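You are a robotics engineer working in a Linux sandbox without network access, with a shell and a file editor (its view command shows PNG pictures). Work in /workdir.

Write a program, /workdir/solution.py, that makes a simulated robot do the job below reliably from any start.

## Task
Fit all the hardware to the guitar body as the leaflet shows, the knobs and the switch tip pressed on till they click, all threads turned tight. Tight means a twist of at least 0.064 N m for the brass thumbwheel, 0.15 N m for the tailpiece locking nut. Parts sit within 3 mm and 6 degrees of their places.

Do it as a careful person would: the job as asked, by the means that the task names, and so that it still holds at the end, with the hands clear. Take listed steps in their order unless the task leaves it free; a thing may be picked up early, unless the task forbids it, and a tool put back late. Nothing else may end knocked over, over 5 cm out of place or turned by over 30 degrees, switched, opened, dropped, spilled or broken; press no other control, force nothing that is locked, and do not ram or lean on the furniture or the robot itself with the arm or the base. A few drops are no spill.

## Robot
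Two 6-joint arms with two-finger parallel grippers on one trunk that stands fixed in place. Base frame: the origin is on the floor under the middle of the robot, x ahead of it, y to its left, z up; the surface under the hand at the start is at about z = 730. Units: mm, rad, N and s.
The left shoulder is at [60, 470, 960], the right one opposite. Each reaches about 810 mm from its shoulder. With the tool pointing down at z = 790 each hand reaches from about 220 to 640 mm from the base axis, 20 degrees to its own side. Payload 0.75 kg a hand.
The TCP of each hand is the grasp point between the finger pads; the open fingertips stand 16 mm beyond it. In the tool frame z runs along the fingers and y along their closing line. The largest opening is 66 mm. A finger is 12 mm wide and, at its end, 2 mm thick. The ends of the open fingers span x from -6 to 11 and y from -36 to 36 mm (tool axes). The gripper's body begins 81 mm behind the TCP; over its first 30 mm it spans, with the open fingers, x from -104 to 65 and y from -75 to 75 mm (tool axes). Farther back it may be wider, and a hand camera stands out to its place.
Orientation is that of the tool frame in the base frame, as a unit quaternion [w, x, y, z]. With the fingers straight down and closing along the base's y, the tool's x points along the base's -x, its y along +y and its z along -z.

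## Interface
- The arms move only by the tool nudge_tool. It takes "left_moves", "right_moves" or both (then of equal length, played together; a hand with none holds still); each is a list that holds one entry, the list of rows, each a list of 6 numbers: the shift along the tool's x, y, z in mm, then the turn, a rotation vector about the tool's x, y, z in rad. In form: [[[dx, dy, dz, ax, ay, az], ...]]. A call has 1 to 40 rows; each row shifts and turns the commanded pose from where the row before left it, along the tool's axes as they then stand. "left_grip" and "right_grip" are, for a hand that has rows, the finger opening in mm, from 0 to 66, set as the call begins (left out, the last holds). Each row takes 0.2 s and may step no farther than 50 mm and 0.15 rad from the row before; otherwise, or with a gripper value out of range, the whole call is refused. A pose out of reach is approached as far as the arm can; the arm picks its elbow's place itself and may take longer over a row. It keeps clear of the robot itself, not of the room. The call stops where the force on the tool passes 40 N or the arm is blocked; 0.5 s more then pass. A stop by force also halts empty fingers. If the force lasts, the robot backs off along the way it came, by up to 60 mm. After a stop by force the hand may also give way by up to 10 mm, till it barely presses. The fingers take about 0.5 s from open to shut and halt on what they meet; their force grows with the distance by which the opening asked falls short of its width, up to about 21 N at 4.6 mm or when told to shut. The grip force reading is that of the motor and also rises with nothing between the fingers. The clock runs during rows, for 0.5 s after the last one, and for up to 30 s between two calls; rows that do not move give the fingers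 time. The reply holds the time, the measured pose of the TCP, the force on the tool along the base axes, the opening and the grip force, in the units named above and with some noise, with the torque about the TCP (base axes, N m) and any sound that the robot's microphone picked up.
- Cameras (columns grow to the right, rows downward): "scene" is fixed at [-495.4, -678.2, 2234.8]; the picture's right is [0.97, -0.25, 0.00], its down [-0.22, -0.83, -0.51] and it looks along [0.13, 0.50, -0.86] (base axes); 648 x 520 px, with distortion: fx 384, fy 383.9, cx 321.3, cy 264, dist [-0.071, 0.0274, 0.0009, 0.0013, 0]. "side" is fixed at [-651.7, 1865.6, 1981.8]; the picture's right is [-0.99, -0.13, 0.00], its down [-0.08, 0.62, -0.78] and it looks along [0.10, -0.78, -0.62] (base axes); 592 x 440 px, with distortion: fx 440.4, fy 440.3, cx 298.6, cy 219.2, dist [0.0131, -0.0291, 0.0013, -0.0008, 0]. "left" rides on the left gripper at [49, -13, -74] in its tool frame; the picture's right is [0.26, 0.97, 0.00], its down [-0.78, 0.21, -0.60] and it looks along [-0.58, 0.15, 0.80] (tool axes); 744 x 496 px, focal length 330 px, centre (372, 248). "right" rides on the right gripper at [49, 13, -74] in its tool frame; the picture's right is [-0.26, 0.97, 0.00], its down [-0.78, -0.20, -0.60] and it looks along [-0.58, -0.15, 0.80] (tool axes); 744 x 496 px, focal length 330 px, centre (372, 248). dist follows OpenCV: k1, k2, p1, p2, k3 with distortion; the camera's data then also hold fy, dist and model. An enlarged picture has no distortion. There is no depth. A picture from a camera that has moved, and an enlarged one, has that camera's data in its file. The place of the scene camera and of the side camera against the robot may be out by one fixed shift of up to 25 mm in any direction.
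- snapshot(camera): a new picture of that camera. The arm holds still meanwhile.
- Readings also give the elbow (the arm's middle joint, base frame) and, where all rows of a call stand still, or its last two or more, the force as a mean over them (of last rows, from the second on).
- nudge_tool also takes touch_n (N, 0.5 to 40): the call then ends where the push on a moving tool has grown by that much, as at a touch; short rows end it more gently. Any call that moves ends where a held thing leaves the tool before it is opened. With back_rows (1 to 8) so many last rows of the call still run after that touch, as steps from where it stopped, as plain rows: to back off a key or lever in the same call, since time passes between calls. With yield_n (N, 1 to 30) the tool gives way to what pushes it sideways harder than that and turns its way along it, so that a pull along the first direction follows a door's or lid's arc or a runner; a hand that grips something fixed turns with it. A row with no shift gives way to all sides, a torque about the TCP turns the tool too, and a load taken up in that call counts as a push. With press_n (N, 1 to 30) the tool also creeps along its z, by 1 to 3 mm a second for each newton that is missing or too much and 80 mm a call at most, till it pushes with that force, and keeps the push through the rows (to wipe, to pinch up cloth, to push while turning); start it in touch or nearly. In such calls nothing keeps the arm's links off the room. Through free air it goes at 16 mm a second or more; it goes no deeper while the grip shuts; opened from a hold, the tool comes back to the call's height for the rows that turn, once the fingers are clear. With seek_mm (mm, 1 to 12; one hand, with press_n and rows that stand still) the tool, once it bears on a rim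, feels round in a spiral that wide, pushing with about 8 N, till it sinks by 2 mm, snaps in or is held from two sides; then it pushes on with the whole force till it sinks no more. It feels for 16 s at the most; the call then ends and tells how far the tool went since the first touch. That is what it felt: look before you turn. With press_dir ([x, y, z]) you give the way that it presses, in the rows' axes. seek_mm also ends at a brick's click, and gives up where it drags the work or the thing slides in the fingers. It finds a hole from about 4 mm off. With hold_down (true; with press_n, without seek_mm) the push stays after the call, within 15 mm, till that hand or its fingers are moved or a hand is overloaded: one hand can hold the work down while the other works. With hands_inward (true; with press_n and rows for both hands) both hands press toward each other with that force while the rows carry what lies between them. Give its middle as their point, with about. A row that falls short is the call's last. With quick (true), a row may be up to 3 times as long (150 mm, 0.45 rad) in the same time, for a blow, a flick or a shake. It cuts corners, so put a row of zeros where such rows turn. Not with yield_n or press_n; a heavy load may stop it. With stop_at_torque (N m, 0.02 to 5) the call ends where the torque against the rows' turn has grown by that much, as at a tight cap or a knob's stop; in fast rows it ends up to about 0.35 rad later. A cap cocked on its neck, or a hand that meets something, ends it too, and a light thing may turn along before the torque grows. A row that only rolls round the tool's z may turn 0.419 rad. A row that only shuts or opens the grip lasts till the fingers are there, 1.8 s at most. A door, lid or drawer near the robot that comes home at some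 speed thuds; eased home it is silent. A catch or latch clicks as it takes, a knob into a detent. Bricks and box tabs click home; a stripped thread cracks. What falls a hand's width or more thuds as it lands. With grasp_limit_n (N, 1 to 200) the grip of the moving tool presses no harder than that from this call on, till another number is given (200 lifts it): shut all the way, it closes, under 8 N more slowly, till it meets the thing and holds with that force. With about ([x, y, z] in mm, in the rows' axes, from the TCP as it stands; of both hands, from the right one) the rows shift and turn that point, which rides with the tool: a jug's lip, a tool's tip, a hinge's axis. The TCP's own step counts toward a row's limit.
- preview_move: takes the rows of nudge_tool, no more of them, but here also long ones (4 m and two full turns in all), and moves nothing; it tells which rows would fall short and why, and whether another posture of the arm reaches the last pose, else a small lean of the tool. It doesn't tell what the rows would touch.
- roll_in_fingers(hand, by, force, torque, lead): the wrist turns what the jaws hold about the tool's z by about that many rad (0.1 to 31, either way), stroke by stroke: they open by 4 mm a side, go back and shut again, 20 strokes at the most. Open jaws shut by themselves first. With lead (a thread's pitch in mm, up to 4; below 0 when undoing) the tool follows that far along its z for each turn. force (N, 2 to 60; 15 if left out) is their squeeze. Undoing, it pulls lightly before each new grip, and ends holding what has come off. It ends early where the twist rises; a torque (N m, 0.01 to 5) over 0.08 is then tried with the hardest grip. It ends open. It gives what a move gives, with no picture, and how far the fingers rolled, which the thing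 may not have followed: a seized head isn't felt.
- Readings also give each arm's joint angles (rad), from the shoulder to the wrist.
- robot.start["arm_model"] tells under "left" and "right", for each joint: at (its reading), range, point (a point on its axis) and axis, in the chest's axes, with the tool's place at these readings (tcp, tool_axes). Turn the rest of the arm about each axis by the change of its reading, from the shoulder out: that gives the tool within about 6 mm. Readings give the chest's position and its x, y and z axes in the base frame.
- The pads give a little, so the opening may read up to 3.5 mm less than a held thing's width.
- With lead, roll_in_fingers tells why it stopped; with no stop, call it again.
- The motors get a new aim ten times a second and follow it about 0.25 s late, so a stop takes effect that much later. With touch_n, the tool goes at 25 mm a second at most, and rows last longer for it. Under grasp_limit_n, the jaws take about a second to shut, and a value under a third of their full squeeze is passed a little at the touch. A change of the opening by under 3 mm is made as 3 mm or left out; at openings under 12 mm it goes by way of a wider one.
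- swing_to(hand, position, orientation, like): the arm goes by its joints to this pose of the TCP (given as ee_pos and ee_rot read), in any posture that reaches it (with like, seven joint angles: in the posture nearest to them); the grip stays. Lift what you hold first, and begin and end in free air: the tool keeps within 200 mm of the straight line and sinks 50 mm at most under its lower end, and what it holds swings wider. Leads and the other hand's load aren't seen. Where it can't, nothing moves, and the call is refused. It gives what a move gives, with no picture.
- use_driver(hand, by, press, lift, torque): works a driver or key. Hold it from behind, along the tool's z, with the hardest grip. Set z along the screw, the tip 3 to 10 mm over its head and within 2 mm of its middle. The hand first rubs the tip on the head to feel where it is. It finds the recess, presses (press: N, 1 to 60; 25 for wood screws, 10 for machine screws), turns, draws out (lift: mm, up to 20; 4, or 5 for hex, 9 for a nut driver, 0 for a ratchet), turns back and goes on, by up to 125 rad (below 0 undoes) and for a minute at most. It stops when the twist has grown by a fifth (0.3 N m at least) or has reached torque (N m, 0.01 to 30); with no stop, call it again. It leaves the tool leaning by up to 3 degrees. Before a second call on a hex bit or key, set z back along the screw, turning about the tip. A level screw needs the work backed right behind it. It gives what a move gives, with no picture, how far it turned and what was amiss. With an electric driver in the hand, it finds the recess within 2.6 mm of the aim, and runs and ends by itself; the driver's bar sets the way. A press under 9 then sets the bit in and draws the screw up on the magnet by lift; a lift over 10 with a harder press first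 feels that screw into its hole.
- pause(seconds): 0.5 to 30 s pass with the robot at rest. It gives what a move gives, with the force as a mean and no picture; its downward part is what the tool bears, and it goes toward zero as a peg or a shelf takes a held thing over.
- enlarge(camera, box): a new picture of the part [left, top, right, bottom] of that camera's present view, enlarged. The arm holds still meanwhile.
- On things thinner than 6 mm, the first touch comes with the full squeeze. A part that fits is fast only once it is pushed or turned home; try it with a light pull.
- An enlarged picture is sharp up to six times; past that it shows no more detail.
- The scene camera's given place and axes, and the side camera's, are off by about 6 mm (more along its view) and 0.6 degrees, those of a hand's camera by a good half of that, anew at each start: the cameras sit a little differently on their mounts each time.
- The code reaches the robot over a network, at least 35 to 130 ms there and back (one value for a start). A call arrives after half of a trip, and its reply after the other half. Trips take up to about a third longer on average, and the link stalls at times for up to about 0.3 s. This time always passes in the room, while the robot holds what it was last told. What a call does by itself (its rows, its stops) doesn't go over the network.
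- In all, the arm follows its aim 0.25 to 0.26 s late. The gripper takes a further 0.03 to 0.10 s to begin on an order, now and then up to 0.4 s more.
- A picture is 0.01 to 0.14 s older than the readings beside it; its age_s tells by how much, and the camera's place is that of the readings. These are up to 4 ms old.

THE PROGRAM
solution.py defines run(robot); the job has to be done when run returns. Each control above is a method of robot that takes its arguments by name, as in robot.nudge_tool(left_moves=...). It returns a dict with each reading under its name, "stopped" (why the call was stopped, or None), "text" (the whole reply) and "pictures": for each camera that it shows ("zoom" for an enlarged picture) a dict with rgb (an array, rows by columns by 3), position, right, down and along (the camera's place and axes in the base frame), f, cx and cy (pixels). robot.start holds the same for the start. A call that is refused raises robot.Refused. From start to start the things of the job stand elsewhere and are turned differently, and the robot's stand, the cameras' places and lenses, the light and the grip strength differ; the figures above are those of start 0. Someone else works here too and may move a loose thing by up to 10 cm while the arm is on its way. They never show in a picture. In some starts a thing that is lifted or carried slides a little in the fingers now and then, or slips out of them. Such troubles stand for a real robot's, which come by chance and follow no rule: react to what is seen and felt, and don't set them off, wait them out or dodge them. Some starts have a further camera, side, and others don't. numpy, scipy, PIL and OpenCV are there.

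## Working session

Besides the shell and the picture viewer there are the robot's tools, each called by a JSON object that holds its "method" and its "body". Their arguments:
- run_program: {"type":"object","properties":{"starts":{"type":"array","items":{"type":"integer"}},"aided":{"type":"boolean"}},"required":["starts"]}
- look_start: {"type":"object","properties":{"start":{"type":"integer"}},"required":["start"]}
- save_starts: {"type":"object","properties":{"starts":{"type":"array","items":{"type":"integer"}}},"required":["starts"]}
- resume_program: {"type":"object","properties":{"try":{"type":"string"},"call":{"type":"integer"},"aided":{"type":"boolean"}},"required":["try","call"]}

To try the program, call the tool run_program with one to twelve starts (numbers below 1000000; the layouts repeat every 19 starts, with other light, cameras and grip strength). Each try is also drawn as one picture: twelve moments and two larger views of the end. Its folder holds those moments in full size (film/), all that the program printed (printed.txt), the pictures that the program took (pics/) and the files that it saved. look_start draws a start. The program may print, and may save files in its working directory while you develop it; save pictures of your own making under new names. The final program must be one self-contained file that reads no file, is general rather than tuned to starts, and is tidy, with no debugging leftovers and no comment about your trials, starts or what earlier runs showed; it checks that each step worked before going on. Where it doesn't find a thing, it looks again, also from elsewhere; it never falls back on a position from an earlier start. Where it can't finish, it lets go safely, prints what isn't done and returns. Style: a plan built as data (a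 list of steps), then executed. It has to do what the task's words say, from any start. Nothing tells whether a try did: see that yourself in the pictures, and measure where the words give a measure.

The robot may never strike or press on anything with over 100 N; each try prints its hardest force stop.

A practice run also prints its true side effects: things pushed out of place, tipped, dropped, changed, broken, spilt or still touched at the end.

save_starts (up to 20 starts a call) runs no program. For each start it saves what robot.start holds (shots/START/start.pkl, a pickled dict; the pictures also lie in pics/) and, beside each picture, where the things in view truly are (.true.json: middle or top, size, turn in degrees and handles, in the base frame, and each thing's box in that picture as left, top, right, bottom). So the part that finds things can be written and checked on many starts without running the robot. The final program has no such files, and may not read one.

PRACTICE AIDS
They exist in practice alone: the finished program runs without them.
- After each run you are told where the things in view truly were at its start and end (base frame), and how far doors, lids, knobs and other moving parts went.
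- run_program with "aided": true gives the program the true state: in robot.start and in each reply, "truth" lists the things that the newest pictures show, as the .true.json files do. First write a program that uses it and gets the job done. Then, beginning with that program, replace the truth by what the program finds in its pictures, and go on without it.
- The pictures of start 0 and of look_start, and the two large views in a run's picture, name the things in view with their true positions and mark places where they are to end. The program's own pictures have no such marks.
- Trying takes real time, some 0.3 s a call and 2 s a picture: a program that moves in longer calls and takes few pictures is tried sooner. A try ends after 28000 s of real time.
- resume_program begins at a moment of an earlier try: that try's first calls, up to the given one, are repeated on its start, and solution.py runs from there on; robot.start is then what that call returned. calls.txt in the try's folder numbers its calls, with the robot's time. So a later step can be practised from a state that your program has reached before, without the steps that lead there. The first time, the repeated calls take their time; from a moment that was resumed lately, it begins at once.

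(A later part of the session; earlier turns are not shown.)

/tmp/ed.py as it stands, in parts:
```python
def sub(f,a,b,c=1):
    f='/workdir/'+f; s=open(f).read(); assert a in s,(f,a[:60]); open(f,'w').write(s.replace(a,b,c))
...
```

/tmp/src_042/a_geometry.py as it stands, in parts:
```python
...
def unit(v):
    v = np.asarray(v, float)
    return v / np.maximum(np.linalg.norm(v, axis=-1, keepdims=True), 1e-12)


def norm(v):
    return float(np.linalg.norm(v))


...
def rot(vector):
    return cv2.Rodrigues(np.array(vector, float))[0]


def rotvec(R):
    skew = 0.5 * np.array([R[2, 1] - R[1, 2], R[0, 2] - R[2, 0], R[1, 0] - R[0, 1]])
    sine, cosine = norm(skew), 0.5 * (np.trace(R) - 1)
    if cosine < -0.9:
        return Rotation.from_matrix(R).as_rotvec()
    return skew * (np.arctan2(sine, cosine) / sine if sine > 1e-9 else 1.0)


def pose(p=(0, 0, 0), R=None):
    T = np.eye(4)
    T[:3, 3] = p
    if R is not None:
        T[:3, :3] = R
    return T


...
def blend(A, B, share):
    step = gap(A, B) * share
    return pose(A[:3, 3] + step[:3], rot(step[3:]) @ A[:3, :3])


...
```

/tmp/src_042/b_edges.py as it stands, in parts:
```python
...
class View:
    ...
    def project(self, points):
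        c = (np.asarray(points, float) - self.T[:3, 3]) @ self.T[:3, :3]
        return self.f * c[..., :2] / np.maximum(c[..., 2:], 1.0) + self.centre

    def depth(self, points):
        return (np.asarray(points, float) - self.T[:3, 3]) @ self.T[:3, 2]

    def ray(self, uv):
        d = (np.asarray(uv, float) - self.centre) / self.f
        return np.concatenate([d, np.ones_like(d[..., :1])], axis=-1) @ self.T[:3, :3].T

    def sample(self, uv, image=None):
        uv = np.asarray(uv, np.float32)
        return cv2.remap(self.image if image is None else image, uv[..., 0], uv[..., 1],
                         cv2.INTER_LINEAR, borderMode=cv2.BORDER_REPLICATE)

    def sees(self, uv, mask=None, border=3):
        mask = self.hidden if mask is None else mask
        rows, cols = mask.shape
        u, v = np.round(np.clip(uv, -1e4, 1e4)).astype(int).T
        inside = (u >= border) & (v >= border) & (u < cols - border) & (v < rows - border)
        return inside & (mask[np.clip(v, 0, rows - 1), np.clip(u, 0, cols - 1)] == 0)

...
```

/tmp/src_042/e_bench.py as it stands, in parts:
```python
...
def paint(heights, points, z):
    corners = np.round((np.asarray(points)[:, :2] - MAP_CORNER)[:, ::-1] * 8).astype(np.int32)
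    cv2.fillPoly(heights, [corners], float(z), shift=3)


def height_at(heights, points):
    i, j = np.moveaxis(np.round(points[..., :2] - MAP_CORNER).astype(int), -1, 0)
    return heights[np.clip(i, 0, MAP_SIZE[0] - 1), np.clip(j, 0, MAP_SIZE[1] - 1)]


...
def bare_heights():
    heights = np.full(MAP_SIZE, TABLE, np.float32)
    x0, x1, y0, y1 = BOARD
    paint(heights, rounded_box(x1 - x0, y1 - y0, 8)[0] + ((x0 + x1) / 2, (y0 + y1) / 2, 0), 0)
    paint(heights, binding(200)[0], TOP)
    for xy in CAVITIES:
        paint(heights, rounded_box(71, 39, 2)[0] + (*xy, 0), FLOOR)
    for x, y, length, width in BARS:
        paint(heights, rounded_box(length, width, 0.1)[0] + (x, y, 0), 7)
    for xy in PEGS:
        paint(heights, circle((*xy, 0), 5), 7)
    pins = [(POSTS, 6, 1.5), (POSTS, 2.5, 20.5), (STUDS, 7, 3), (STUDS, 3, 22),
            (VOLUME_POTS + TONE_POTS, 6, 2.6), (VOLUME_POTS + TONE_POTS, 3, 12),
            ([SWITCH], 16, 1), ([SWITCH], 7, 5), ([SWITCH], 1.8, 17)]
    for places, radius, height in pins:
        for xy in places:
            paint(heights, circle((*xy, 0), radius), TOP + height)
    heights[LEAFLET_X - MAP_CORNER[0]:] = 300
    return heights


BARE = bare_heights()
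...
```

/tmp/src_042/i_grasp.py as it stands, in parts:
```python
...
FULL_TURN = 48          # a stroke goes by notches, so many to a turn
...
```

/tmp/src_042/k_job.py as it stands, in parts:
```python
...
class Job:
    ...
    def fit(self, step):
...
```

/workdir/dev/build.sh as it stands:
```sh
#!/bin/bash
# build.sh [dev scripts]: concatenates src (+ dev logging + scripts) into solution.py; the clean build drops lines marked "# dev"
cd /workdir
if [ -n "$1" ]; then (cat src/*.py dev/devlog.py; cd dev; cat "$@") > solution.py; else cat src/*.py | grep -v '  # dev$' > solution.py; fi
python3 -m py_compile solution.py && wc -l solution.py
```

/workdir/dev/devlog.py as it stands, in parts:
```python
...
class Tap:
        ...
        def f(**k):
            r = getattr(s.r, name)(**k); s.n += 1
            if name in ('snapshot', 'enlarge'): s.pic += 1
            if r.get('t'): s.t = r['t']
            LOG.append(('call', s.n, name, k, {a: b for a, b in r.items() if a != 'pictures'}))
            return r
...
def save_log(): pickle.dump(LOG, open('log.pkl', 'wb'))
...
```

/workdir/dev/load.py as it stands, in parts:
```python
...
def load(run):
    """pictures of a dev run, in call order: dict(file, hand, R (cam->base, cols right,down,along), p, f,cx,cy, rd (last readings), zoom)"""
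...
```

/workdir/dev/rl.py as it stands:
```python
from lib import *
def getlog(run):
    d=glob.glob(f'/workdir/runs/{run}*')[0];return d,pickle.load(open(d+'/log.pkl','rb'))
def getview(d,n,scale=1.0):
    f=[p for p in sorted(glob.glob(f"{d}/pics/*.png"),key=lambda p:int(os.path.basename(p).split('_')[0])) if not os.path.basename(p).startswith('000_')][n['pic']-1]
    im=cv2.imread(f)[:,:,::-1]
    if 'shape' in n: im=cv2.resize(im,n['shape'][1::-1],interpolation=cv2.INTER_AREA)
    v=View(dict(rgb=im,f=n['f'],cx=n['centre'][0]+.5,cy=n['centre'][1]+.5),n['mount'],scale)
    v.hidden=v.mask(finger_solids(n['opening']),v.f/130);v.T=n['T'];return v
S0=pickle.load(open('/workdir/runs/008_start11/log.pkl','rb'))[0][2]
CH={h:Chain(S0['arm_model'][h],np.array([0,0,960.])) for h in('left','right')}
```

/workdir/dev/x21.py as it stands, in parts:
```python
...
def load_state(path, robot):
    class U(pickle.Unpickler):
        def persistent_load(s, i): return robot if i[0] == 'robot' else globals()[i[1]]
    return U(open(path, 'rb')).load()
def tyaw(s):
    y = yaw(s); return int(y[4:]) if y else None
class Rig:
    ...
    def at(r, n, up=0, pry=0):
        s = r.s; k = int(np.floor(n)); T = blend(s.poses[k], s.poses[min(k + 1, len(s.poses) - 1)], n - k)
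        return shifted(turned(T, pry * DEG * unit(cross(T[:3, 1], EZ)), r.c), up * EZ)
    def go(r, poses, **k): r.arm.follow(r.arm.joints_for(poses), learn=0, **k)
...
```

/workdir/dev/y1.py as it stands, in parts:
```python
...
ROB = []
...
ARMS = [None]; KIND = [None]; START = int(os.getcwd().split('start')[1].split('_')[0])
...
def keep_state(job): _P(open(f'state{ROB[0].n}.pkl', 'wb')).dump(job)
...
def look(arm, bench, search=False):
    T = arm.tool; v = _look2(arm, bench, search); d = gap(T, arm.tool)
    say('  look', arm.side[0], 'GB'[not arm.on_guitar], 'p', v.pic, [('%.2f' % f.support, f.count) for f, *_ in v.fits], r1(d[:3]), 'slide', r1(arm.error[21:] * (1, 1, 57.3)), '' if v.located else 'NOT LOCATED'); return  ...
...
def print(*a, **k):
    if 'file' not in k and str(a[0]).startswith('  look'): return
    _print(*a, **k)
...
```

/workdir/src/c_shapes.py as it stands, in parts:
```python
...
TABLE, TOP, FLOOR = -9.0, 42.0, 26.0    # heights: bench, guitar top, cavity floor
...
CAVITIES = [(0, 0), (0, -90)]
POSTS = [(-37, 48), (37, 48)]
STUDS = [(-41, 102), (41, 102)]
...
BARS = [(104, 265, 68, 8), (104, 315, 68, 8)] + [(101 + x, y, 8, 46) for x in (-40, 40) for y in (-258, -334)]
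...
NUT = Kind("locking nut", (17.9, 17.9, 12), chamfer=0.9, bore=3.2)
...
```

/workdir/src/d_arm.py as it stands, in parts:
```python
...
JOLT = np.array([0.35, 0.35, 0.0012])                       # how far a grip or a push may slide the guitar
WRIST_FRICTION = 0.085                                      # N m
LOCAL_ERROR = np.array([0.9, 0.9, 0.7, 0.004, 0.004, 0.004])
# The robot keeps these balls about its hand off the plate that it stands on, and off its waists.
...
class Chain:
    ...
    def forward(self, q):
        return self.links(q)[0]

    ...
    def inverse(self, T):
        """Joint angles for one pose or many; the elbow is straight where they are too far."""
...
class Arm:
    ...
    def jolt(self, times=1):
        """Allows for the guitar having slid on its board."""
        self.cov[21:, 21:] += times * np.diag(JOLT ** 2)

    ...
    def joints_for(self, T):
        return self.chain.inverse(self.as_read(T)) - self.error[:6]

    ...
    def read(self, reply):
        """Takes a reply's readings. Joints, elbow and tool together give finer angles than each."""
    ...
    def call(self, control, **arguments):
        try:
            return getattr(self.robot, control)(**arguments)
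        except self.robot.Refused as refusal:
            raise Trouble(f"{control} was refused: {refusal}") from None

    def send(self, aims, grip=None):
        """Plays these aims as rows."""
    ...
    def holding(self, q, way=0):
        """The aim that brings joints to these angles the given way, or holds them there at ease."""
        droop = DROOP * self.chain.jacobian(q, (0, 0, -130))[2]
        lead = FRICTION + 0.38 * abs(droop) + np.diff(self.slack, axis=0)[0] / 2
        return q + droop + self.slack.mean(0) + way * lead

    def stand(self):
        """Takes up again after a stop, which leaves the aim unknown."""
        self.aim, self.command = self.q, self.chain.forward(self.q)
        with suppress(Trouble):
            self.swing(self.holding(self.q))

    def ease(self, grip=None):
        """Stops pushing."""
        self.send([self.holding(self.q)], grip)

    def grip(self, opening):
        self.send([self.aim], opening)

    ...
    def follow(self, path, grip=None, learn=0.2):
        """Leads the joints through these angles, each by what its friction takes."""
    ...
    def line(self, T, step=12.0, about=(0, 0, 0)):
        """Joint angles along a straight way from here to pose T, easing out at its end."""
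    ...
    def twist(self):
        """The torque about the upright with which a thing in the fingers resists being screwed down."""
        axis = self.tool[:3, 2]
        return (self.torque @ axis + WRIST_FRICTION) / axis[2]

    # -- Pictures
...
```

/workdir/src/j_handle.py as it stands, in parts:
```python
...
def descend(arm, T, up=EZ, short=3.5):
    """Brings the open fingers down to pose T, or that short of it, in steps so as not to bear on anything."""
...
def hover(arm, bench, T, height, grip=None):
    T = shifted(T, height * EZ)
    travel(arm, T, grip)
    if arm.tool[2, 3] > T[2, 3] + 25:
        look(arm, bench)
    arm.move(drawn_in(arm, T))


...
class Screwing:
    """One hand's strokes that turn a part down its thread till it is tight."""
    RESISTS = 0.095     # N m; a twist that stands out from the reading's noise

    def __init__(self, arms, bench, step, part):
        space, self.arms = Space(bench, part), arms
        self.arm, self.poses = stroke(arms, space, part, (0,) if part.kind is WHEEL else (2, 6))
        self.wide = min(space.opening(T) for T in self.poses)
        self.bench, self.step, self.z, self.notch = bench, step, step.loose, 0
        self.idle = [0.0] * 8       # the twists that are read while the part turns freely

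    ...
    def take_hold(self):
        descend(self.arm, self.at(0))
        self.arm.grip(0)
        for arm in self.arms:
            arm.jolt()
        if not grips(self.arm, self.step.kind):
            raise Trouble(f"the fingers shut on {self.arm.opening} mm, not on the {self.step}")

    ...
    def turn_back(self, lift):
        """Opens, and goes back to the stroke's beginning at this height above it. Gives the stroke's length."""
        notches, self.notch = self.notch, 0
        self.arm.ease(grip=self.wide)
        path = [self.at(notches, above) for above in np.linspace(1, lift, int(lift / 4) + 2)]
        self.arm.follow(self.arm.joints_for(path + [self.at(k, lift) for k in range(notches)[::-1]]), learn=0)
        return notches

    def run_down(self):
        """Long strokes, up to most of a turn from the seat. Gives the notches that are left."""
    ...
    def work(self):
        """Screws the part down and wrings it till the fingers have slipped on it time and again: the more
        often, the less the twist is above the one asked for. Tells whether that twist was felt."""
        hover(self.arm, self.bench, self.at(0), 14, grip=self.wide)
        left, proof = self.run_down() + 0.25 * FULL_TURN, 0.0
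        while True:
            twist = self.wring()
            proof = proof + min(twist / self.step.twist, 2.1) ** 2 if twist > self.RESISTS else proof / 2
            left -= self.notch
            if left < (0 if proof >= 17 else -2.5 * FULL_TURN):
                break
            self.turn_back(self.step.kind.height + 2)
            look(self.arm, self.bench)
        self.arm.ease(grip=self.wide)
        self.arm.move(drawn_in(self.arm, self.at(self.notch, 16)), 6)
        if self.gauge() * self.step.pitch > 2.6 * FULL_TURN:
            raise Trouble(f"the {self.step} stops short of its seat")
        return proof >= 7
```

View /workdir/pics/m.png

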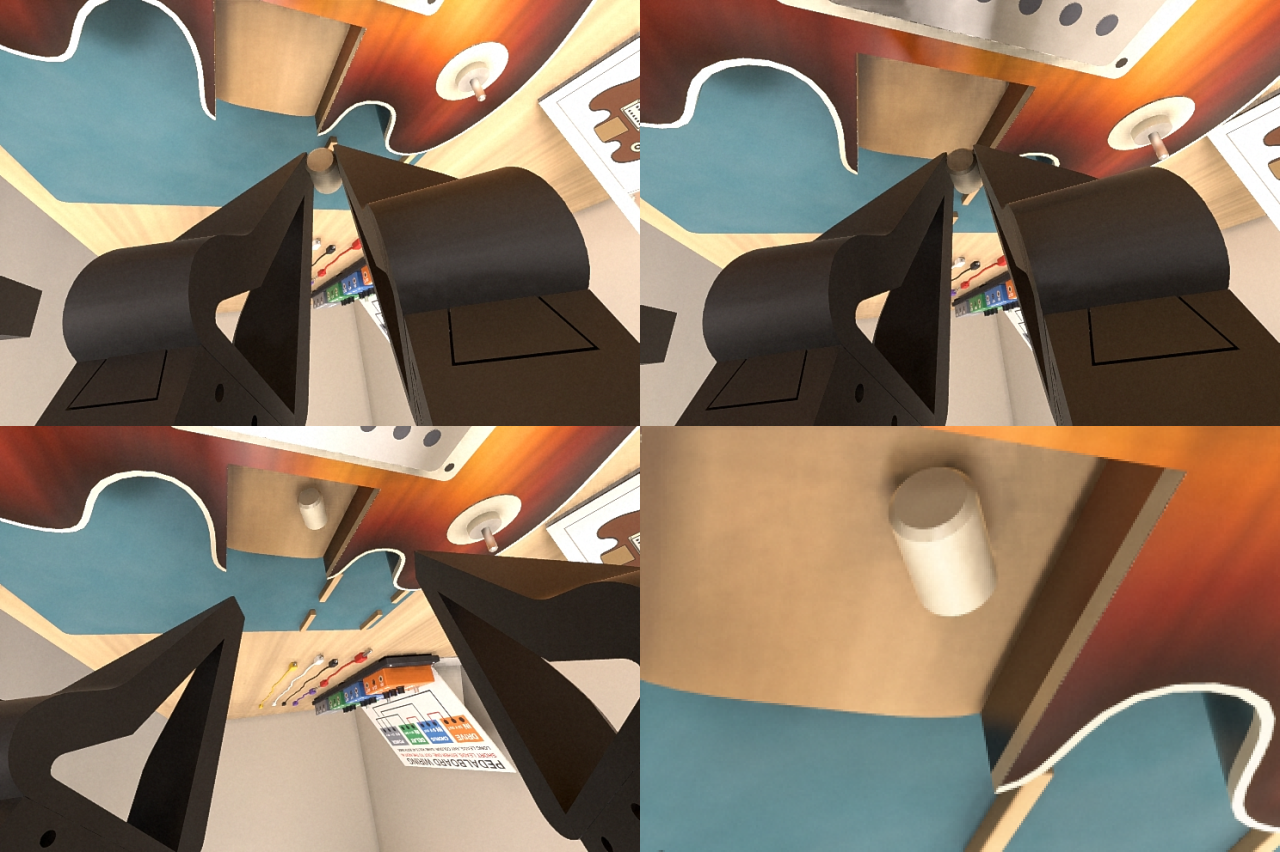

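```bash
cd /workdir/dev; export PYTHONPATH=$PYTHONPATH:.; python3 - <<'EOF'
from rl import *
d,L=getlog('042_start1051')
N={e[1]['pic']:e[1] for e in L if e[0]=='view'}
K=[e[1] for e in L if e[0]=='look' and e[1]['located'] and e[1]['pic']<30]
s=2.0
x,y=np.meshgrid(np.arange(-200,200,1/s),np.arange(-400,400,1/s),indexing='ij')
acc=np.zeros(x.shape+(3,));best=np.zeros(x.shape)
z=np.where(height_at(BARE,np.dstack([x,y]))>=FLOOR,TOP,0)
for k in K:
    v=getview(d,N[k['pic']]); v.T=k['T']; P=np.dstack([x,y,z]); uv=v.project(P)
    ok=v.sees(uv.reshape(-1,2),border=10).reshape(x.shape)&(v.depth(P)>20); w=ok*unit(v.T[:3,3]-P)[...,2]**3/np.linalg.norm(v.T[:3,3]-P,axis=-1)**.5
    m=w>best; acc[m]=v.sample(uv,v.rgb)[m]; best=np.maximum(best,w)
im=acc[:,:,::-1].astype(np.uint8).copy()
h=height_at(BARE,np.dstack([x,y])); e=(abs(np.diff(h,axis=0,append=h[-1:]))+abs(np.diff(h,axis=1,append=h[:,-1:])))>0.5
im[e]=(0,255,0)
for xx in (-28,28): cv2.line(im,(int((-190+400)*s),int((xx+200)*s)),(int((-126+400)*s),int((xx+200)*s)),(255,0,255),1)
cv2.line(im,(int((-126+400)*s),int((-28+200)*s)),(int((-126+400)*s),int((28+200)*s)),(255,0,255),1)
cv2.imwrite('/workdir/pics/m.png',im)
# pocket corners from picture 264
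k=[e[1] for e in L if e[0]=='look' and e[1]['pic']==264][0]; v=getview(d,N[264]); v.T=k['T']
def lev(uv,z):
    r=v.ray(np.array(uv)*744/640); return v.T[:3,3]+r*(z-v.T[2,3])/r[2]
print([lev(p,42).round(1) for p in ((229,39),(378,63),(226,143),(328,151))],[lev(p,26).round(1) for p in ((228,122),(275,131),(323,131))])
EOF
```

```text
[array([ -27.5, -126.7,   42. ]), array([  27.1, -126.4,   42. ]), array([ -27.9, -184.8,   42. ]), array([  28. , -187.7,   42. ])] [array([ -26.3, -188.8,   26. ]), array([  -0.2, -193.9,   26. ]), array([  28.5, -190.7,   26. ])]
```

View /workdir/pics/m.png

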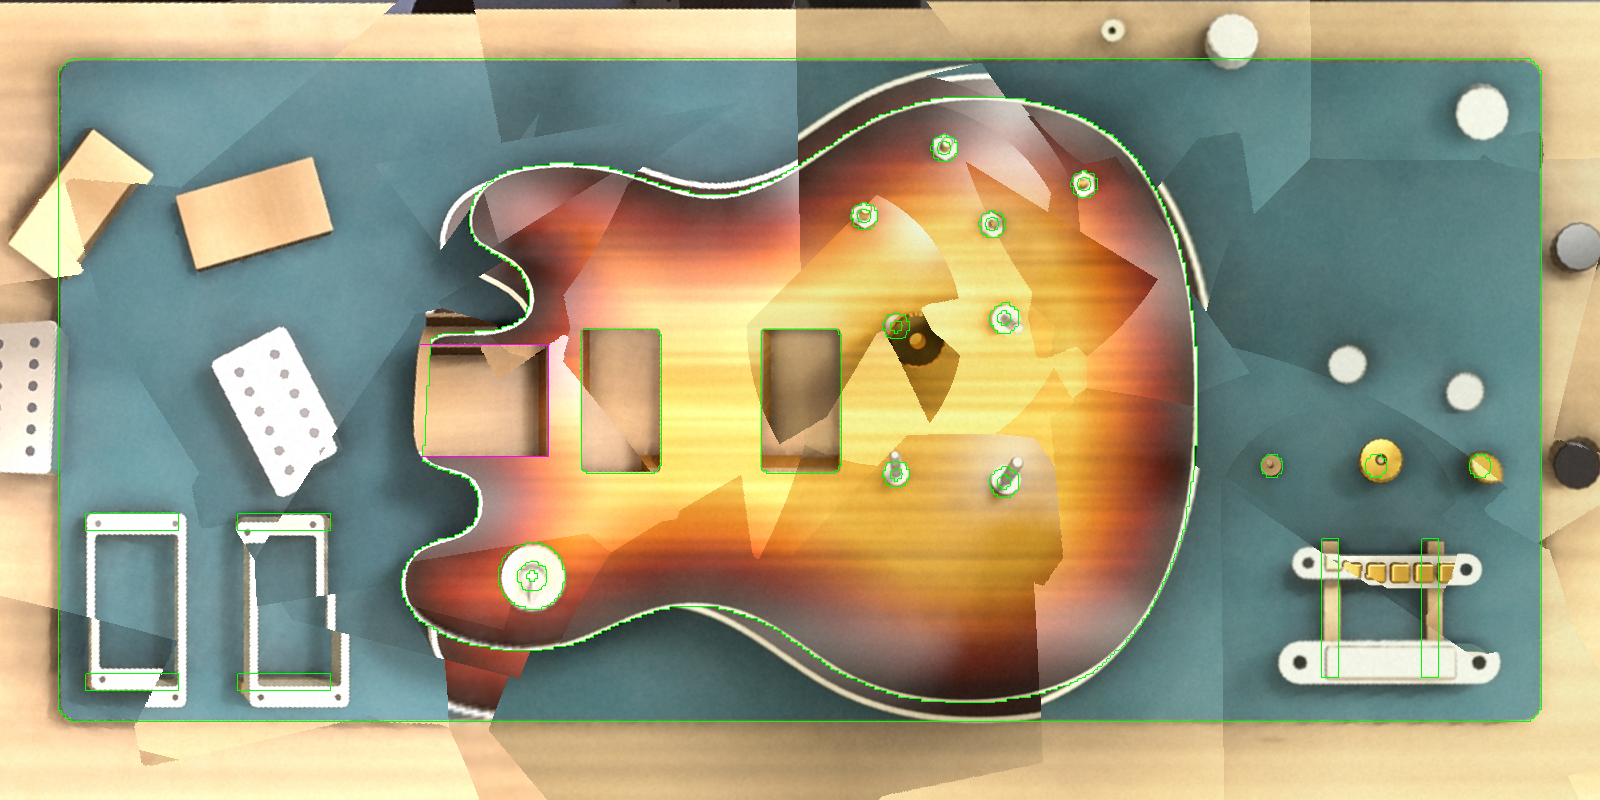

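```bash
cd /workdir; cat > /tmp/e6.py <<'EOF'
exec(open('/tmp/ed.py').read())
sub('src/c_shapes.py', "POSTS = [(-37", "NECK_POCKET = [(-28, -126), (28, -126), (28, -190), (0, -194), (-28, -189)]\nPOSTS = [(-37")
sub('src/e_bench.py', "    for x, y, length, width in BARS:\n", "    paint(heights, NECK_POCKET, FLOOR)\n    for x, y, length, width in BARS:\n")
EOF
python3 /tmp/e6.py
cat > dev/wr.py <<'EOF'
import sys,glob,re
for d in sorted(glob.glob(f'/workdir/runs/{sys.argv[1]}*')):
    step=None
    for l in open(d+'/detail.txt'):
        if 'STEP' in l: step=l.split('STEP')[1].strip()
        if 'nut' not in (step or ''): continue
        if 'STROKE' in l: print('\n'+d[-4:], step[-9:], l.split('STROKE')[1].strip().replace('tilt ','t').replace(' deg ','/'), end=': ')
        if 'wring' in l:
            t=eval(l.split('wring')[1].split('pad')[0]); y=l.split('yaw')[1].strip() if 'yaw' in l else '?'
            print(f'{max(t)}@{y}', end=' ')
        if 'screwed' in l: print(l.split('screwed')[1].split()[0], end='')
print()
EOF
python3 dev/wr.py 042
```

```text
1047 -41, 102) left t-5/315.0: 5@-169 5@100 7@10 15@-16 17@-17 15@-17 18@-17 15@-18 18@-18 11@-18 22@-19 13@-19 11@-19 19@-19 15@-20 19@-26 14@-27 True
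1047 (41, 102) left t15/150.0: 4@-165 16@178 17@178 17@177 18@177 16@177 12@176 16@176 14@176 16@176 14@175 13@175 17@175 11@174 13@174 12@174 9@174 12@174 True
1050 -41, 102) left t5/240.0: 0@78 11@31 12@30 13@29 12@29 12@29 13@28 
1050 -41, 102) left t5/210.0: 10@28 18@28 16@27 10@27 16@27 13@27 13@27 15@26 13@26 13@26 16@26 12@25 20@25 16@25 12@25 18@25 14@24 True
1050 (41, 102) left t30/112.5: 8@-127 14@-130 18@-131 20@-132 10@-132 13@-133 9@-134 11@-134 11@-134 19@-135 11@-135 12@-135 6@-135 13@-136 11@-136 12@-136 10@-139 14@-139 14@-139 9@-139 11@-140 9@-140 11@-140 False
1051 -41, 102) left t-10/322.5: 17@-160 18@-170 12@-171 14@-172 12@-173 14@-173 11@-173 12@-174 12@-174 12@-174 9@-174 22@-174 14@-175 16@-175 12@-175 13@-175 12@-176 10@-176 14@-176 True
1051 (41, 102) left t0/307.5: 3@79 3@-11 12@-31 20@-43 22@-44 29@-44 26@-45 23@-45 12@-45 21@-46 True
1052 -41, 102) left t-10/322.5: 8@-104 25@-177 26@177 19@176 17@176 16@176 21@175 19@175 24@174 20@174 True
1052 (41, 102) left t-5/315.0: 9@-93 10@176 20@113 21@109 16@105 20@104 14@103 19@103 20@103 17@103 21@102 23@102 True
1054 -41, 102) left t5/225.0: 6@-125 24@164 28@163 26@163 15@162 26@162 27@161 21@161 True
1054 (41, 102) left t35/105.0: 8@-46 15@-59 30@-60 17@-60 14@-61 17@-61 15@-61 22@-62 18@-62 15@-62 18@-62 20@-63 True
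1055 -41, 102) left t-10/315.0: 1@104 7@15 26@-52 17@-52 17@-53 16@-53 11@-53 16@-54 17@-54 19@-54 16@-54 19@-55 16@-55 16@-55 True
1055 (41, 102) left t5/307.5: 6@86 6@-4 15@-73 20@-80 25@-81 25@-81 21@-81 19@-81 25@-82 19@-82 True
1057 -41, 102) left t-10/322.5: 5@6 7@-83 24@-147 20@-147 21@-147 18@-148 17@-148 21@-148 16@-149 20@-149 19@-149 15@-149 True
1057 (41, 102) left t0/307.5: 7@164 5@73 21@-11 22@-13 18@-14 21@-14 20@-14 21@-15 23@-15 20@-15 21@-16 True
1058 -41, 102) left t-5/315.0: 7@-47 1@-135 26@174 23@173 28@173 18@172 27@172 29@171 True
1058 (41, 102) left t0/315.0: 4@-59 5@-149 17@172 18@166 22@166 21@165 22@165 21@164 22@164 23@164 27@163 True
1059 -41, 102) left t-5/315.0: 5@110 4@20 20@-9 18@-10 17@-10 15@-10 17@-11 14@-11 16@-11 15@-12 13@-12 20@-12 21@-13 19@-13 20@-13 True
1059 (41, 102) left t-5/315.0: 4@-142 24@166 13@165 12@165 15@164 15@164 13@164 22@163 14@163 10@163 19@163 15@163 17@162 17@162 13@162 True
1060 -41, 102) left t-10/315.0: 9@166 15@148 13@148 14@147 14@147 11@146 17@146 11@146 17@146 12@145 12@145 15@145 17@144 9@144 10@144 12@143 12@143 11@143 11@143 9@143 10@142 10@142 11@142 14@142 True
1060 (41, 102) left t0/307.5: 7@-53 4@-142 17@-168 15@-171 10@-171 13@-172 14@-172 15@-172 14@-173 13@-173 16@-173 15@-173 14@-173 16@-174 12@-174 13@-174 12@-174 13@-174 12@-174 12@-175 13@-175 14@-175 True
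1061 -41, 102) left t-10/322.5: 5@-131 20@139 19@131 19@130 17@130 16@129 17@129 18@129 15@129 19@128 15@128 16@128 22@128 True
1061 (41, 102) left t0/322.5: 8@159 18@126 15@125 19@125 18@125 19@124 17@124 24@124 20@123 17@123 19@123 21@123 True
1062 -41, 102) left t-5/315.0: 1@56 5@-34 23@-103 18@-103 19@-104 22@-104 26@-104 22@-105 20@-105 21@-105 True
1062 (41, 102) left t10/150.0: 0@121 21@51 30@49 16@48 19@48 18@48 15@47 17@47 19@47 20@46 16@46 True
```

```bash
cd /workdir/dev; export PYTHONPATH=$PYTHONPATH:.; python3 - <<'EOF'
import glob,pickle,re,numpy as np
for d in sorted(glob.glob('/workdir/runs/042*'))+glob.glob('/workdir/runs/036_start425'):
    L=pickle.load(open(d+'/log.pkl','rb')); C={e[1]:e[4] for e in L if e[0]=='call'}
    step=None; out={}
    for l in open(d+'/detail.txt'):
        if 'STEP' in l: step=l.split('STEP')[1].strip()
        if 'wring' in l:
            n=int(l[1:].split()[0]); t=eval(l.split('wring')[1].split('pad')[0]); pad=eval(l.split('pad')[1].split('yaw')[0])
            if max(t)>9 and len(t)<5: out.setdefault(step,[]).append((np.mean(t[-2:]),C[n]['left_gripper_force'],C[n]['left_gripper_width'],pad[2]))
    print(d[-4:],' | '.join('%s m%.1f F%.1f w%.1f z%.1f'%(s[0]+s.split('(')[1][:3],*np.mean(v,0)) for s,v in out.items()))
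EOF
grep wring ../runs/042_start1060/detail.txt | sed -n '12,30p' | sed -E 's/^\[[0-9]+ ([0-9]+)s\] +wring//; s/ pad.*//' | tr -d '\n'
```

```text
1047 t-37 m12.4 F27.1 w18.8 z0.1 | t37, m8.2 F27.0 w18.7 z0.3 | l-41 m11.1 F26.9 w16.9 z-0.6 | l41, m11.8 F27.0 w16.9 z-0.4
1050 t-37 m12.5 F25.2 w18.8 z0.1 | t37, m9.5 F24.9 w18.7 z-0.1 | l-41 m9.0 F25.1 w16.9 z0.5 | l41, m8.2 F25.1 w17.0 z-0.3
1051 t-37 m17.2 F33.1 w18.9 z-0.1 | t37, m14.7 F33.0 w18.7 z-0.5 | l-41 m9.6 F33.0 w16.7 z-0.3 | l41, m13.9 F33.1 w16.8 z0.2
1052 t-37 m19.0 F33.2 w18.8 z-0.6 | t37, m18.8 F33.0 w18.6 z-0.6 | l-41 m13.1 F32.9 w16.8 z0.2 | l41, m14.9 F33.1 w16.7 z-0.1
1054 t-37 m15.1 F33.1 w18.6 z-0.4 | t37, m18.4 F33.0 w18.5 z-0.1 | l-41 m18.2 F33.0 w17.0 z-0.7 | l41, m12.5 F33.0 w16.8 z-0.1
1055 t-37 m11.0 F32.9 w18.5 z0.0 | t37, m14.4 F33.1 w18.8 z-0.7 | l-41 m9.5 F32.9 w16.9 z0.1 | l41, m13.8 F33.1 w16.7 z0.1
1057 t-37 m15.5 F30.2 w18.6 z0.3 | t37, m12.9 F30.0 w18.9 z-0.0 | l-41 m11.0 F30.0 w16.7 z-0.0 | l41, m13.0 F30.1 w16.8 z-0.2
1058 t-37 m20.6 F32.8 w18.6 z-0.1 | t37, m20.6 F32.9 w18.5 z-0.3 | l-41 m16.5 F33.0 w16.8 z0.0 | l41, m15.0 F32.9 w16.8 z-0.2
1059 t-37 m15.0 F31.9 w18.6 z-0.1 | t37, m12.5 F31.8 w18.6 z-0.8 | l-41 m11.4 F31.9 w16.8 z-0.1 | l41, m11.5 F32.1 w16.8 z-0.4
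1060 t-37 m12.1 F22.2 w18.9 z0.2 | t37, m9.6 F22.0 w18.8 z-0.5 | l-41 m10.4 F22.0 w17.1 z0.1 | l41, m11.4 F21.9 w16.9 z0.3
1061 t-37 m19.8 F33.0 w18.7 z-0.2 | t37, m15.0 F32.9 w18.7 z-0.7 | l-41 m10.1 F32.9 w16.8 z-0.2 | l41, m13.0 F32.9 w16.8 z0.1
1062 t-37 m16.8 F31.9 w18.8 z0.0 | t37, m13.9 F31.9 w18.7 z-0.3 | l-41 m12.2 F32.2 w16.8 z0.2 | l41, m16.2 F32.0 w16.9 z-0.0
t425 l-41 m10.2 F27.9 w16.9 z0.0 | l41, m11.1 F28.0 w16.8 z0.0
 [12, 5] [10, 8] [11, 5] [9, 11] [13, 9] [-1, 4, 0, 2, 6, 9] [8, 0, 15, 3] [13, 5] [14, 5] [14, 9] [11, 9] [17, 8] [11, 7] [17, 12] [12, 8] [12, 11] [7, 1, 13, 15] [6, 1, 8, 11, 17] [9, 9]
```

```bash
cd /workdir; grep "STEP locking\|STROKE" runs/042_start1060/detail.txt; ls runs/042_start1060/state* | tr '\n' ' '
cat > dev/x22.py <<'EOF'
STATE = '/workdir/runs/042_start1060/state%d.pkl' % CALL
def snap(s):
    s.arm.call('snapshot', camera=s.arm.side); return tyaw(s)
def run(robot):
    ROB.append(Tap(robot))
    try:
        job = load_state(STATE, ROB[0]); ARMS[0] = job.arm; job.count = 99; KIND[0] = NUT
        for a in job.arms: a.force = np.zeros(3)
        def work(s):
            hover(s.arm, s.bench, s.at(0), 14, grip=s.wide); left = s.run_down(); s.turn_back(14)
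            job.screwing = s; keep_state(job); print('kept', ROB[0].n, 'left', left, 'idle', np.mean(s.idle[8:]))
            arm, hard = s.arm, 0
            for stroke in range(6):
                look(arm, s.bench); s.take_hold(); out = []; n = 0
                while n < 12 and hard < 14:
                    n += 0.5; k = int(n)
                    arm.follow(arm.joints_for([blend(s.at(k), s.at(k + 1), n - k)]), learn=0)
                    t = [arm.twist]
                    for _ in range(2): arm.send([arm.aim]); t.append(arm.twist)
                    out.append('%s:%d' % (snap(s), 100 * np.mean(t))); hard += hard > 0 or np.mean(t) > 0.11
                s.notch = int(n); s.z = max(s.z - n * s.step.pitch / FULL_TURN, s.step.seat); print(' '.join(out)); s.turn_back(14)
                if hard >= 14: break
            keep_state(job); print('kept', ROB[0].n, snap(s))
            raise Done
        Screwing.work = work
        job.fit(job.left_to_do[0])
    except Done: pass
    except BaseException: traceback.print_exc(limit=-4, file=__import__('sys').stdout)
    save_log()
EOF
c=$(grep "STEP locking" runs/042_start1060/detail.txt | head -1 | sed -E 's/^\[([0-9]+) .*/\1/'); echo "CALL = $c" > dev/x23.py; cat dev/x23.py; dev/build.sh y1.py x21.py x23.py x22.py
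```

```text
[116 250s]  STROKE left tilt 0 deg 307.5
[287 554s]  STROKE left tilt 15 deg 120.0
[804 1321s] STEP locking nut at (-41, 102)
[833 1358s]  STROKE left tilt -10 deg 315.0
[1129 1816s] STEP locking nut at (41, 102)
[1158 1860s]  STROKE left tilt 0 deg 307.5
runs/042_start1060/state1129.pkl runs/042_start1060/state1440.pkl runs/042_start1060/state1480.pkl runs/042_start1060/state1518.pkl runs/042_start1060/state1557.pkl runs/042_start1060/state1592.pkl runs/042_start1060/state2.pkl runs/042_start1060/state255.pkl runs/042_start1060/state488.pkl runs/042_start1060/state523.pkl runs/042_start1060/state565.pkl runs/042_start1060/state608.pkl runs/042_start1060/state645.pkl runs/042_start1060/state654.pkl runs/042_start1060/state694.pkl runs/042_start1060/state731.pkl runs/042_start1060/state764.pkl runs/042_start1060/state804.pkl CALL = 804
2500 solution.py
```

{"method": "resume_program", "body": {"try": "042_start1060", "call": 804, "aided": true}}

```text
start 1060: the program ran to its end; ended at 1697 s after 319 calls; force stops 0; side effects: none; picture: runs/043_start1060/film.png
truly, at the start (base frame, mm): maple pickup shim middle [353.0, -241.0, 743.0], turned 75.0 degrees; nickel pickup middle [440.0, -258.0, 749.0], turned -90.0 degrees; pickup surround middle [550.0, -258.0, 750.0], turned -90.0 degrees; maple pickup shim middle [347.0, -378.0, 742.0], turned -158.0 degrees; nickel pickup middle [440.0, -334.0, 749.0], turned -90.0 degrees; pickup surround middle [550.0, -334.0, 750.0], turned -90.0 degrees; six-saddle bridge middle [532.0, 290.0, 752.0], turned 0.0 degrees; tailpiece bar middle [578.0, 290.0, 754.0], turned 0.0 degrees; brass thumbwheel middle [482.0, 340.0, 749.0], turned 90.0 degrees; tailpiece locking nut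 middle [430.0, 328.0, 745.0], turned 90.0 degrees; brass thumbwheel middle [482.0, 288.0, 749.0], turned 90.0 degrees; tailpiece locking nut middle [430.0, 276.0, 745.0], turned 90.0 degrees; white volume knob middle [344.0, 315.0, 746.0], turned 155.0 degrees; white volume knob middle [393.0, 390.0, 737.0], turned 74.0 degrees; black tone knob middle [400.0, 230.0, 746.0], turned 33.0 degrees; black tone knob middle [338.0, 390.0, 737.0], turned 170.0 degrees
truly, at the end (base frame, mm): maple pickup shim middle [450.0, 1.0, 769.0], turned -90.0 degrees; nickel pickup middle [449.0, 0.0, 783.0], turned 90.0 degrees; pickup surround middle [449.0, 0.0, 785.0], turned -90.0 degrees; maple pickup shim middle [449.0, -88.0, 769.0], turned 90.0 degrees; nickel pickup middle [450.0, -88.0, 783.0], turned -90.0 degrees; pickup surround middle [449.0, -88.0, 785.0], turned -90.0 degrees; six-saddle bridge middle [448.0, 49.0, 795.0], turned -90.0 degrees; tailpiece bar middle [448.0, 102.0, 792.0], turned -90.0 degrees; brass thumbwheel middle [411.0, 49.0, 786.0], turned -108.0 degrees; tailpiece locking nut middle [407.0, 103.0, 802.0], turned 146.0 degrees; white volume knob middle [344.0, 315.0, 746.0], turned 155.0 degrees; white volume knob middle [393.0, 390.0, 737.0], turned 74.0 degrees; black tone knob middle [400.0, 230.0, 746.0], turned 33.0 degrees; black tone knob middle [338.0, 390.0, 737.0], turned 170.0 degrees; switch tip middle [351.0, 263.0, 744.0], turned 19.0 degrees; sunburst guitar body middle [448.0, 1.0, 771.0], turned -90.0 degrees
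kept 93 left 21.634452382021436 idle 0.030176307371865156
-92:-4 -96:-3 -99:-5 -102:-1 -105:1 -108:-4 -111:-4 -115:-2 -118:3 -121:4 -125:-4 -128:3 -132:8 -136:7 -139:2 -143:9 -147:0 -150:7 -154:1 -157:6 -161:3 -164:7 -168:3 -172:6
-176:-2 -179:-2 177:3 173:-3 170:0 166:0 163:3 159:2 157:8 153:4 151:10 148:9 148:16 147:13 147:7 147:8 147:1 147:2 147:12 147:18 146:17 146:14 146:13 146:7
146:0 146:-4
kept 318 146
```

```bash
cd /workdir; cp dev/x22.py dev/x24.py; cat > dev/x22.py <<'EOF'
STATE = '/workdir/runs/043_start1060/state318.pkl'
def experiment(r):
    arm, s = r.arm, r.s
    def y(): arm.call('snapshot', camera=arm.side); return tyaw(s)
    def off(n, dx=0, dy=0, up=0): return r.at(n, up) @ pose((dx, dy, 0))
    def hold(n, dx=0, up=0, shut=True):
        arm.ease(grip=s.wide)
        r.go([r.at(r.n, u) for u in (2, 6, 10, 14)] + [r.at(k, 14) for k in np.linspace(r.n, n, int(abs(n - r.n)) + 2)])
        look(arm, s.bench); descend(arm, off(n, dx, 0, up)); r.n = n
        if shut: arm.grip(0)
        for a in ARMS: a.jolt()
    def stroke(n0, n1, dx=0, dy=0, up=0, step=1, grip=None):
        r.go([off(k, dx, dy, up) for k in np.arange(n0 + step, n1 + 0.01, step)], grip=grip); r.n = n1
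    def quick(n0, n1):
        aims = [arm.holding(q, np.sign(q - arm.q)) for q in arm.joints_for([r.at(k) for k in np.arange(n0 + 3, n1 + .01, 3)])]; rows = []
        for aim in aims:
            local = inverse(arm.command) @ arm.chain.forward(aim); row = np.r_[local[:3, 3].round(1), rotvec(local[:3, :3]).round(4)]
            arm.command = arm.command @ pose(row[:3], rot(row[3:])); rows.append(row.tolist())
        rep = arm.read(arm.call('nudge_tool', left_moves=[rows], quick=True)); arm.aim = aims[-1]; r.n = n1
        if rep['stopped']: print(rep['stopped']); arm.stand()
    def test(name, f):
        out = []
        for k in range(2):
            try: f(4 + 3 * k); out.append((y(), int(100 * arm.twist), arm.opening))
            except Trouble as e: out.append(str(e)[:60])
        print(name, out, 't', ROB[0].t)
    print('start', y())
    test('plain', lambda n: (hold(n), stroke(n, n + 8)))
    test('high', lambda n: (hold(n, up=4), stroke(n, n + 8, up=4)))
    test('closing', lambda n: (hold(n, shut=False), stroke(n, n + 10, grip=0)))
    test('dx+3', lambda n: (hold(n, 3), stroke(n, n + 8, 3)))
    test('dx-3', lambda n: (hold(n, -3), stroke(n, n + 8, -3)))
    test('quick', lambda n: (hold(n), quick(n, n + 9)))
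    test('dy', lambda n: (hold(n), stroke(n, n + 8, 0, 3 * (1 if n < 5 else -1))))
    test('slow', lambda n: (hold(n), stroke(n, n + 8, step=0.1)))
    test('plain', lambda n: (hold(n), stroke(n, n + 8)))
    arm.ease(grip=s.wide)
EOF
dev/build.sh y1.py x21.py x22.py
```

```text
2507 solution.py
```

{"method": "resume_program", "body": {"try": "043_start1060", "call": 1122, "aided": true}}

```text
start 1060: the program ran to its end; ended at 1938 s after 163 calls; force stops 0; side effects: none; picture: runs/044_start1060/film.png
truly, at the start (base frame, mm): maple pickup shim middle [353.0, -241.0, 743.0], turned 75.0 degrees; nickel pickup middle [440.0, -258.0, 749.0], turned -90.0 degrees; pickup surround middle [550.0, -258.0, 750.0], turned -90.0 degrees; maple pickup shim middle [347.0, -378.0, 742.0], turned -158.0 degrees; nickel pickup middle [440.0, -334.0, 749.0], turned -90.0 degrees; pickup surround middle [550.0, -334.0, 750.0], turned -90.0 degrees; six-saddle bridge middle [532.0, 290.0, 752.0], turned 0.0 degrees; tailpiece bar middle [578.0, 290.0, 754.0], turned 0.0 degrees; brass thumbwheel middle [482.0, 340.0, 749.0], turned 90.0 degrees; tailpiece locking nut middle [430.0, 328.0, 745.0], turned 90.0 degrees; brass thumbwheel middle [482.0, 288.0, 749.0], turned 90.0 degrees; tailpiece locking nut middle [430.0, 276.0, 745.0], turned 90.0 degrees; white volume knob middle [344.0, 315.0, 746.0], turned 155.0 degrees; white volume knob middle [393.0, 390.0, 737.0], turned 74.0 degrees; black tone knob middle [400.0, 230.0, 746.0], turned 33.0 degrees; black tone knob middle [338.0, 390.0, 737.0], turned 170.0 degrees
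truly, at the end (base frame, mm): nickel pickup middle [448.0, 0.0, 783.0], turned 90.0 degrees; pickup surround middle [448.0, 0.0, 785.0], turned -90.0 degrees; nickel pickup middle [449.0, -88.0, 783.0], turned -90.0 degrees; pickup surround middle [449.0, -88.0, 785.0], turned -90.0 degrees; six-saddle bridge middle [447.0, 49.0, 795.0], turned -90.0 degrees; tailpiece bar middle [448.0, 103.0, 792.0], turned -90.0 degrees; tailpiece locking nut middle [430.0, 328.0, 745.0], turned 90.0 degrees; brass thumbwheel middle [411.0, 49.0, 786.0], turned -108.0 degrees; tailpiece locking nut middle [407.0, 103.0, 802.0], turned 139.0 degrees; white volume knob middle [344.0, 315.0, 746.0], turned 155.0 degrees; white volume knob middle [393.0, 390.0, 737.0], turned 74.0 degrees; black tone knob middle [400.0, 230.0, 746.0], turned 33.0 degrees; black tone knob middle [338.0, 390.0, 737.0], turned 170.0 degrees; switch tip middle [351.0, 264.0, 744.0], turned 19.0 degrees; sunburst guitar body middle [448.0, 1.0, 771.0], turned -90.0 degrees; teal job board middle [444.0, 0.0, 740.0], turned -90.0 degrees
start 146
plain [(146, 9, 17.2), (145, 17, 17.2)] t 1722.5
high [(145, 2, 16.4), (145, 7, 16.4)] t 1747.2
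closing [(144, 16, 16.8), (144, 0, 16.8)] t 1769.8
dx+3 [(144, 8, 16.8), (144, 19, 17.2)] t 1791.5
dx-3 [(143, 15, 17.2), 'the left arm was stopped: stopped in row 9 (left hand): the '] t 1817.1
quick [(143, 11, 17.2), (143, 13, 17.2)] t 1840.2
dy [(143, 10, 16.8), (142, 22, 17.2)] t 1862.0
slow [(141, 11, 17.2), (140, 12, 16.8)] t 1915.7
plain [(140, 18, 17.2), (140, 23, 16.8)] t 1937.0
```

```bash
cd /workdir
cat > /tmp/e7.py <<'EOF'
exec(open('/tmp/ed.py').read())
sub('src/d_arm.py', "WRIST_FRICTION = 0.085                                      # N m\n", "WRIST_FRICTION, WRIST_LOSS = 0.085, 0.12                    # N m, and as a share of the load\n")
sub('src/d_arm.py', "        return (self.torque @ axis + WRIST_FRICTION) / axis[2]\n", "        return (self.torque @ axis + WRIST_FRICTION) / axis[2] / (1 + WRIST_LOSS)\n")
sub('src/j_handle.py', "RESISTS = 0.095 ", "RESISTS = 0.085 ")
sub('src/j_handle.py', "        left, proof = self.run_down() + 0.25 * FULL_TURN, 0.0\n", "        left, proof, hardest = self.run_down() + 0.25 * FULL_TURN, 0.0, 0.0\n")
sub('src/j_handle.py', "min(twist / self.step.twist, 2.1) ** 2 if twist > self.RESISTS else proof / 2\n            left -= self.notch\n            if left < (0 if proof >= 17 else", "min(twist / self.step.twist, 1.9) ** 2 if twist > self.RESISTS else proof / 2\n            left, hardest = left - self.notch, max(hardest, twist + np.mean(self.idle))\n            if left < (0 if proof >= 14 else")
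sub('src/j_handle.py', "        return proof >= 7\n", "        return hardest >= self.step.twist\n")
EOF
python3 /tmp/e7.py; cat dev/pl.py; cat dev/t5.py | head -30
```

```text
from det import *
import sys
exec([l for l in open('/workdir/dev/c4.py') if l.startswith('C=')][0])
class FR:
    start=S0
def arms_for(s):
    A=[]
    for side in('left','right'):
        a=Arm.__new__(Arm);a.side=side;a.chain=CH[side];a.error=np.zeros(21);a.error[6:9]=-C[s][0],-C[s][1],-739;a.q=a.chain.start;a.held=None
        d,L=getlog('021_start3') if not hasattr(arms_for,'L') else (0,arms_for.L);arms_for.L=L
        a.mount=[n[1]['mount'] for n in L if n[0]=='view' and n[1]['side']==side][0];A.append(a)
    return A
def parts_for(s,flip=0):
    g=Bench().heights();P=[]
    for t in TR[s]:
        k=kind_of(t);y=t['yaw']*DEG
        if not k.round: R=about_axis(2,y+np.pi/2)
        elif t['tilt']==90: R=about_axis(2,y+(np.pi/2 if k is NUT else 0)+flip*np.pi)@ON_SIDE
        else: R=np.eye(3)
        T=settled(k,t['c'],R,g)
        if t['tilt']==180: T=T@pose((0,0,k.height),about_axis(0,np.pi))
        P.append(Part(k,T,t['name'][:5] if k is KNOB else ''))
    return P
ST=[(WHEEL,xy,48.2,43.5,'') for xy in POSTS]+[(BRIDGE,(0,48),49.5,49.5,'')]+[(k,xy,z,z2,'') for k,z,z2 in((SHIM,39.5,26),(PICKUP,33.5,33.5),(SURROUND,42,42)) for xy in CAVITIES]+[(TAILPIECE,(0,102),45,45,'')]+[(NUT,xy,61,57,'') for xy in STUDS]+[(KNOB,xy,44.5,44.5,'white') for xy in VOLUME_POTS]+[(KNOB,xy,44.5,44.5,'black') for xy in TONE_POTS]+[(TIP,SWITCH,48,48,'')]
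def tl(T): return int(round(np.degrees(np.arccos(-T[2,2]))*(1 if T[2,0]<0 else -1)))
if __name__=='__main__':
  for s in map(int,sys.argv[2:]):
    A=arms_for(s);b=Bench();b.parts=parts_for(s,int(sys.argv[1]));out=[];t0=time.time()
    for k,xy,z,z2,col in ST:
        c=[p for p in b.parts if p.kind is k and not p.fitted and p.colour==col]
        if not c: continue
        p=c[0];o=k.name.split()[-1][:3]
        try:
            for n in range(5):
                r=Route(A,b,p,pose((*xy,z)));a=r.arm
                if n==0:o+='[%.1f]'%r.cost
                p.T=inverse(r.tool)@p.T;p.T=squared(k,p.T,EY) ;a.held=p;S,home=r.next_stop()
                o+=f" {a.side[0]}{tl(r.tool)}>{tl(S@inverse(p.T))}"+('' if home else f"@{S[0,3]:.0f},{S[1,3]:.0f}{'L' if S[2,2]<.5 else ''}");p.T=S;a.held=None
                if home:break
            p.T=pose((*xy,z2))
            if k in(WHEEL,NUT):
                a,P=stroke(A,Space(b,p),p,(0,) if k is WHEEL else (2,4.8));o+=f" ~{a.side[0]}{tl(P[0])}:{len(P)*5}"
        except Trouble as e: o+=' FAIL '+str(e)[:20]
        p.T=pose((*xy,z2));p.fitted=True;out.append(o)
    print(s,'%.0fs'%(time.time()-t0),' | '.join(out))
from det import *
import sys
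g=Bench().heights(loose=False)
if 'p' in sys.argv[1]:
  for run,t,vs in peers():
    p=identify(vs,np.array(t['c'],float),g); s=hole_signs(vs,p); orient(vs,p)
    print(run[4:],t['name'][-10:],t['tilt'],t['yaw'],'->',p.kind.name[-5:],p.colour,'%.2f'%p.merit,[x and round(float(x),2) for x in s],p.oriented,p.T[:3,2].round(1),is_false(vs,p))
if 't' in sys.argv[1]:
  for run in RUNS[int(sys.argv[2])::2]:
    L=int(run.split('start')[1])%19; t0=time.time(); out=[]
    for side,vs in tours(run):
        if side!='left': continue
        found=recognise(vs,Bench())
        tr=[t for t in TR[L] if t['c'][1]>100]
        miss=[(t['name'][-6:],t['tilt']) for t in tr if not any(p.kind is kind_of(t) and norm(p.middle[:2]-t['c'][:2])<5 and p.merit>0.58 for p in found)]
        false=[(p.kind.name[-5:],p.middle.round().tolist(),round(float(p.merit),2)) for p in found if p.merit>0.45 and not any(p.kind is kind_of(t) and norm(p.middle[:2]-t['c'][:2])<5 for t in tr)]
        print(run[4:],len(found),'miss',miss,'false',false,'%.0fs'%(time.time()-t0)); break
```

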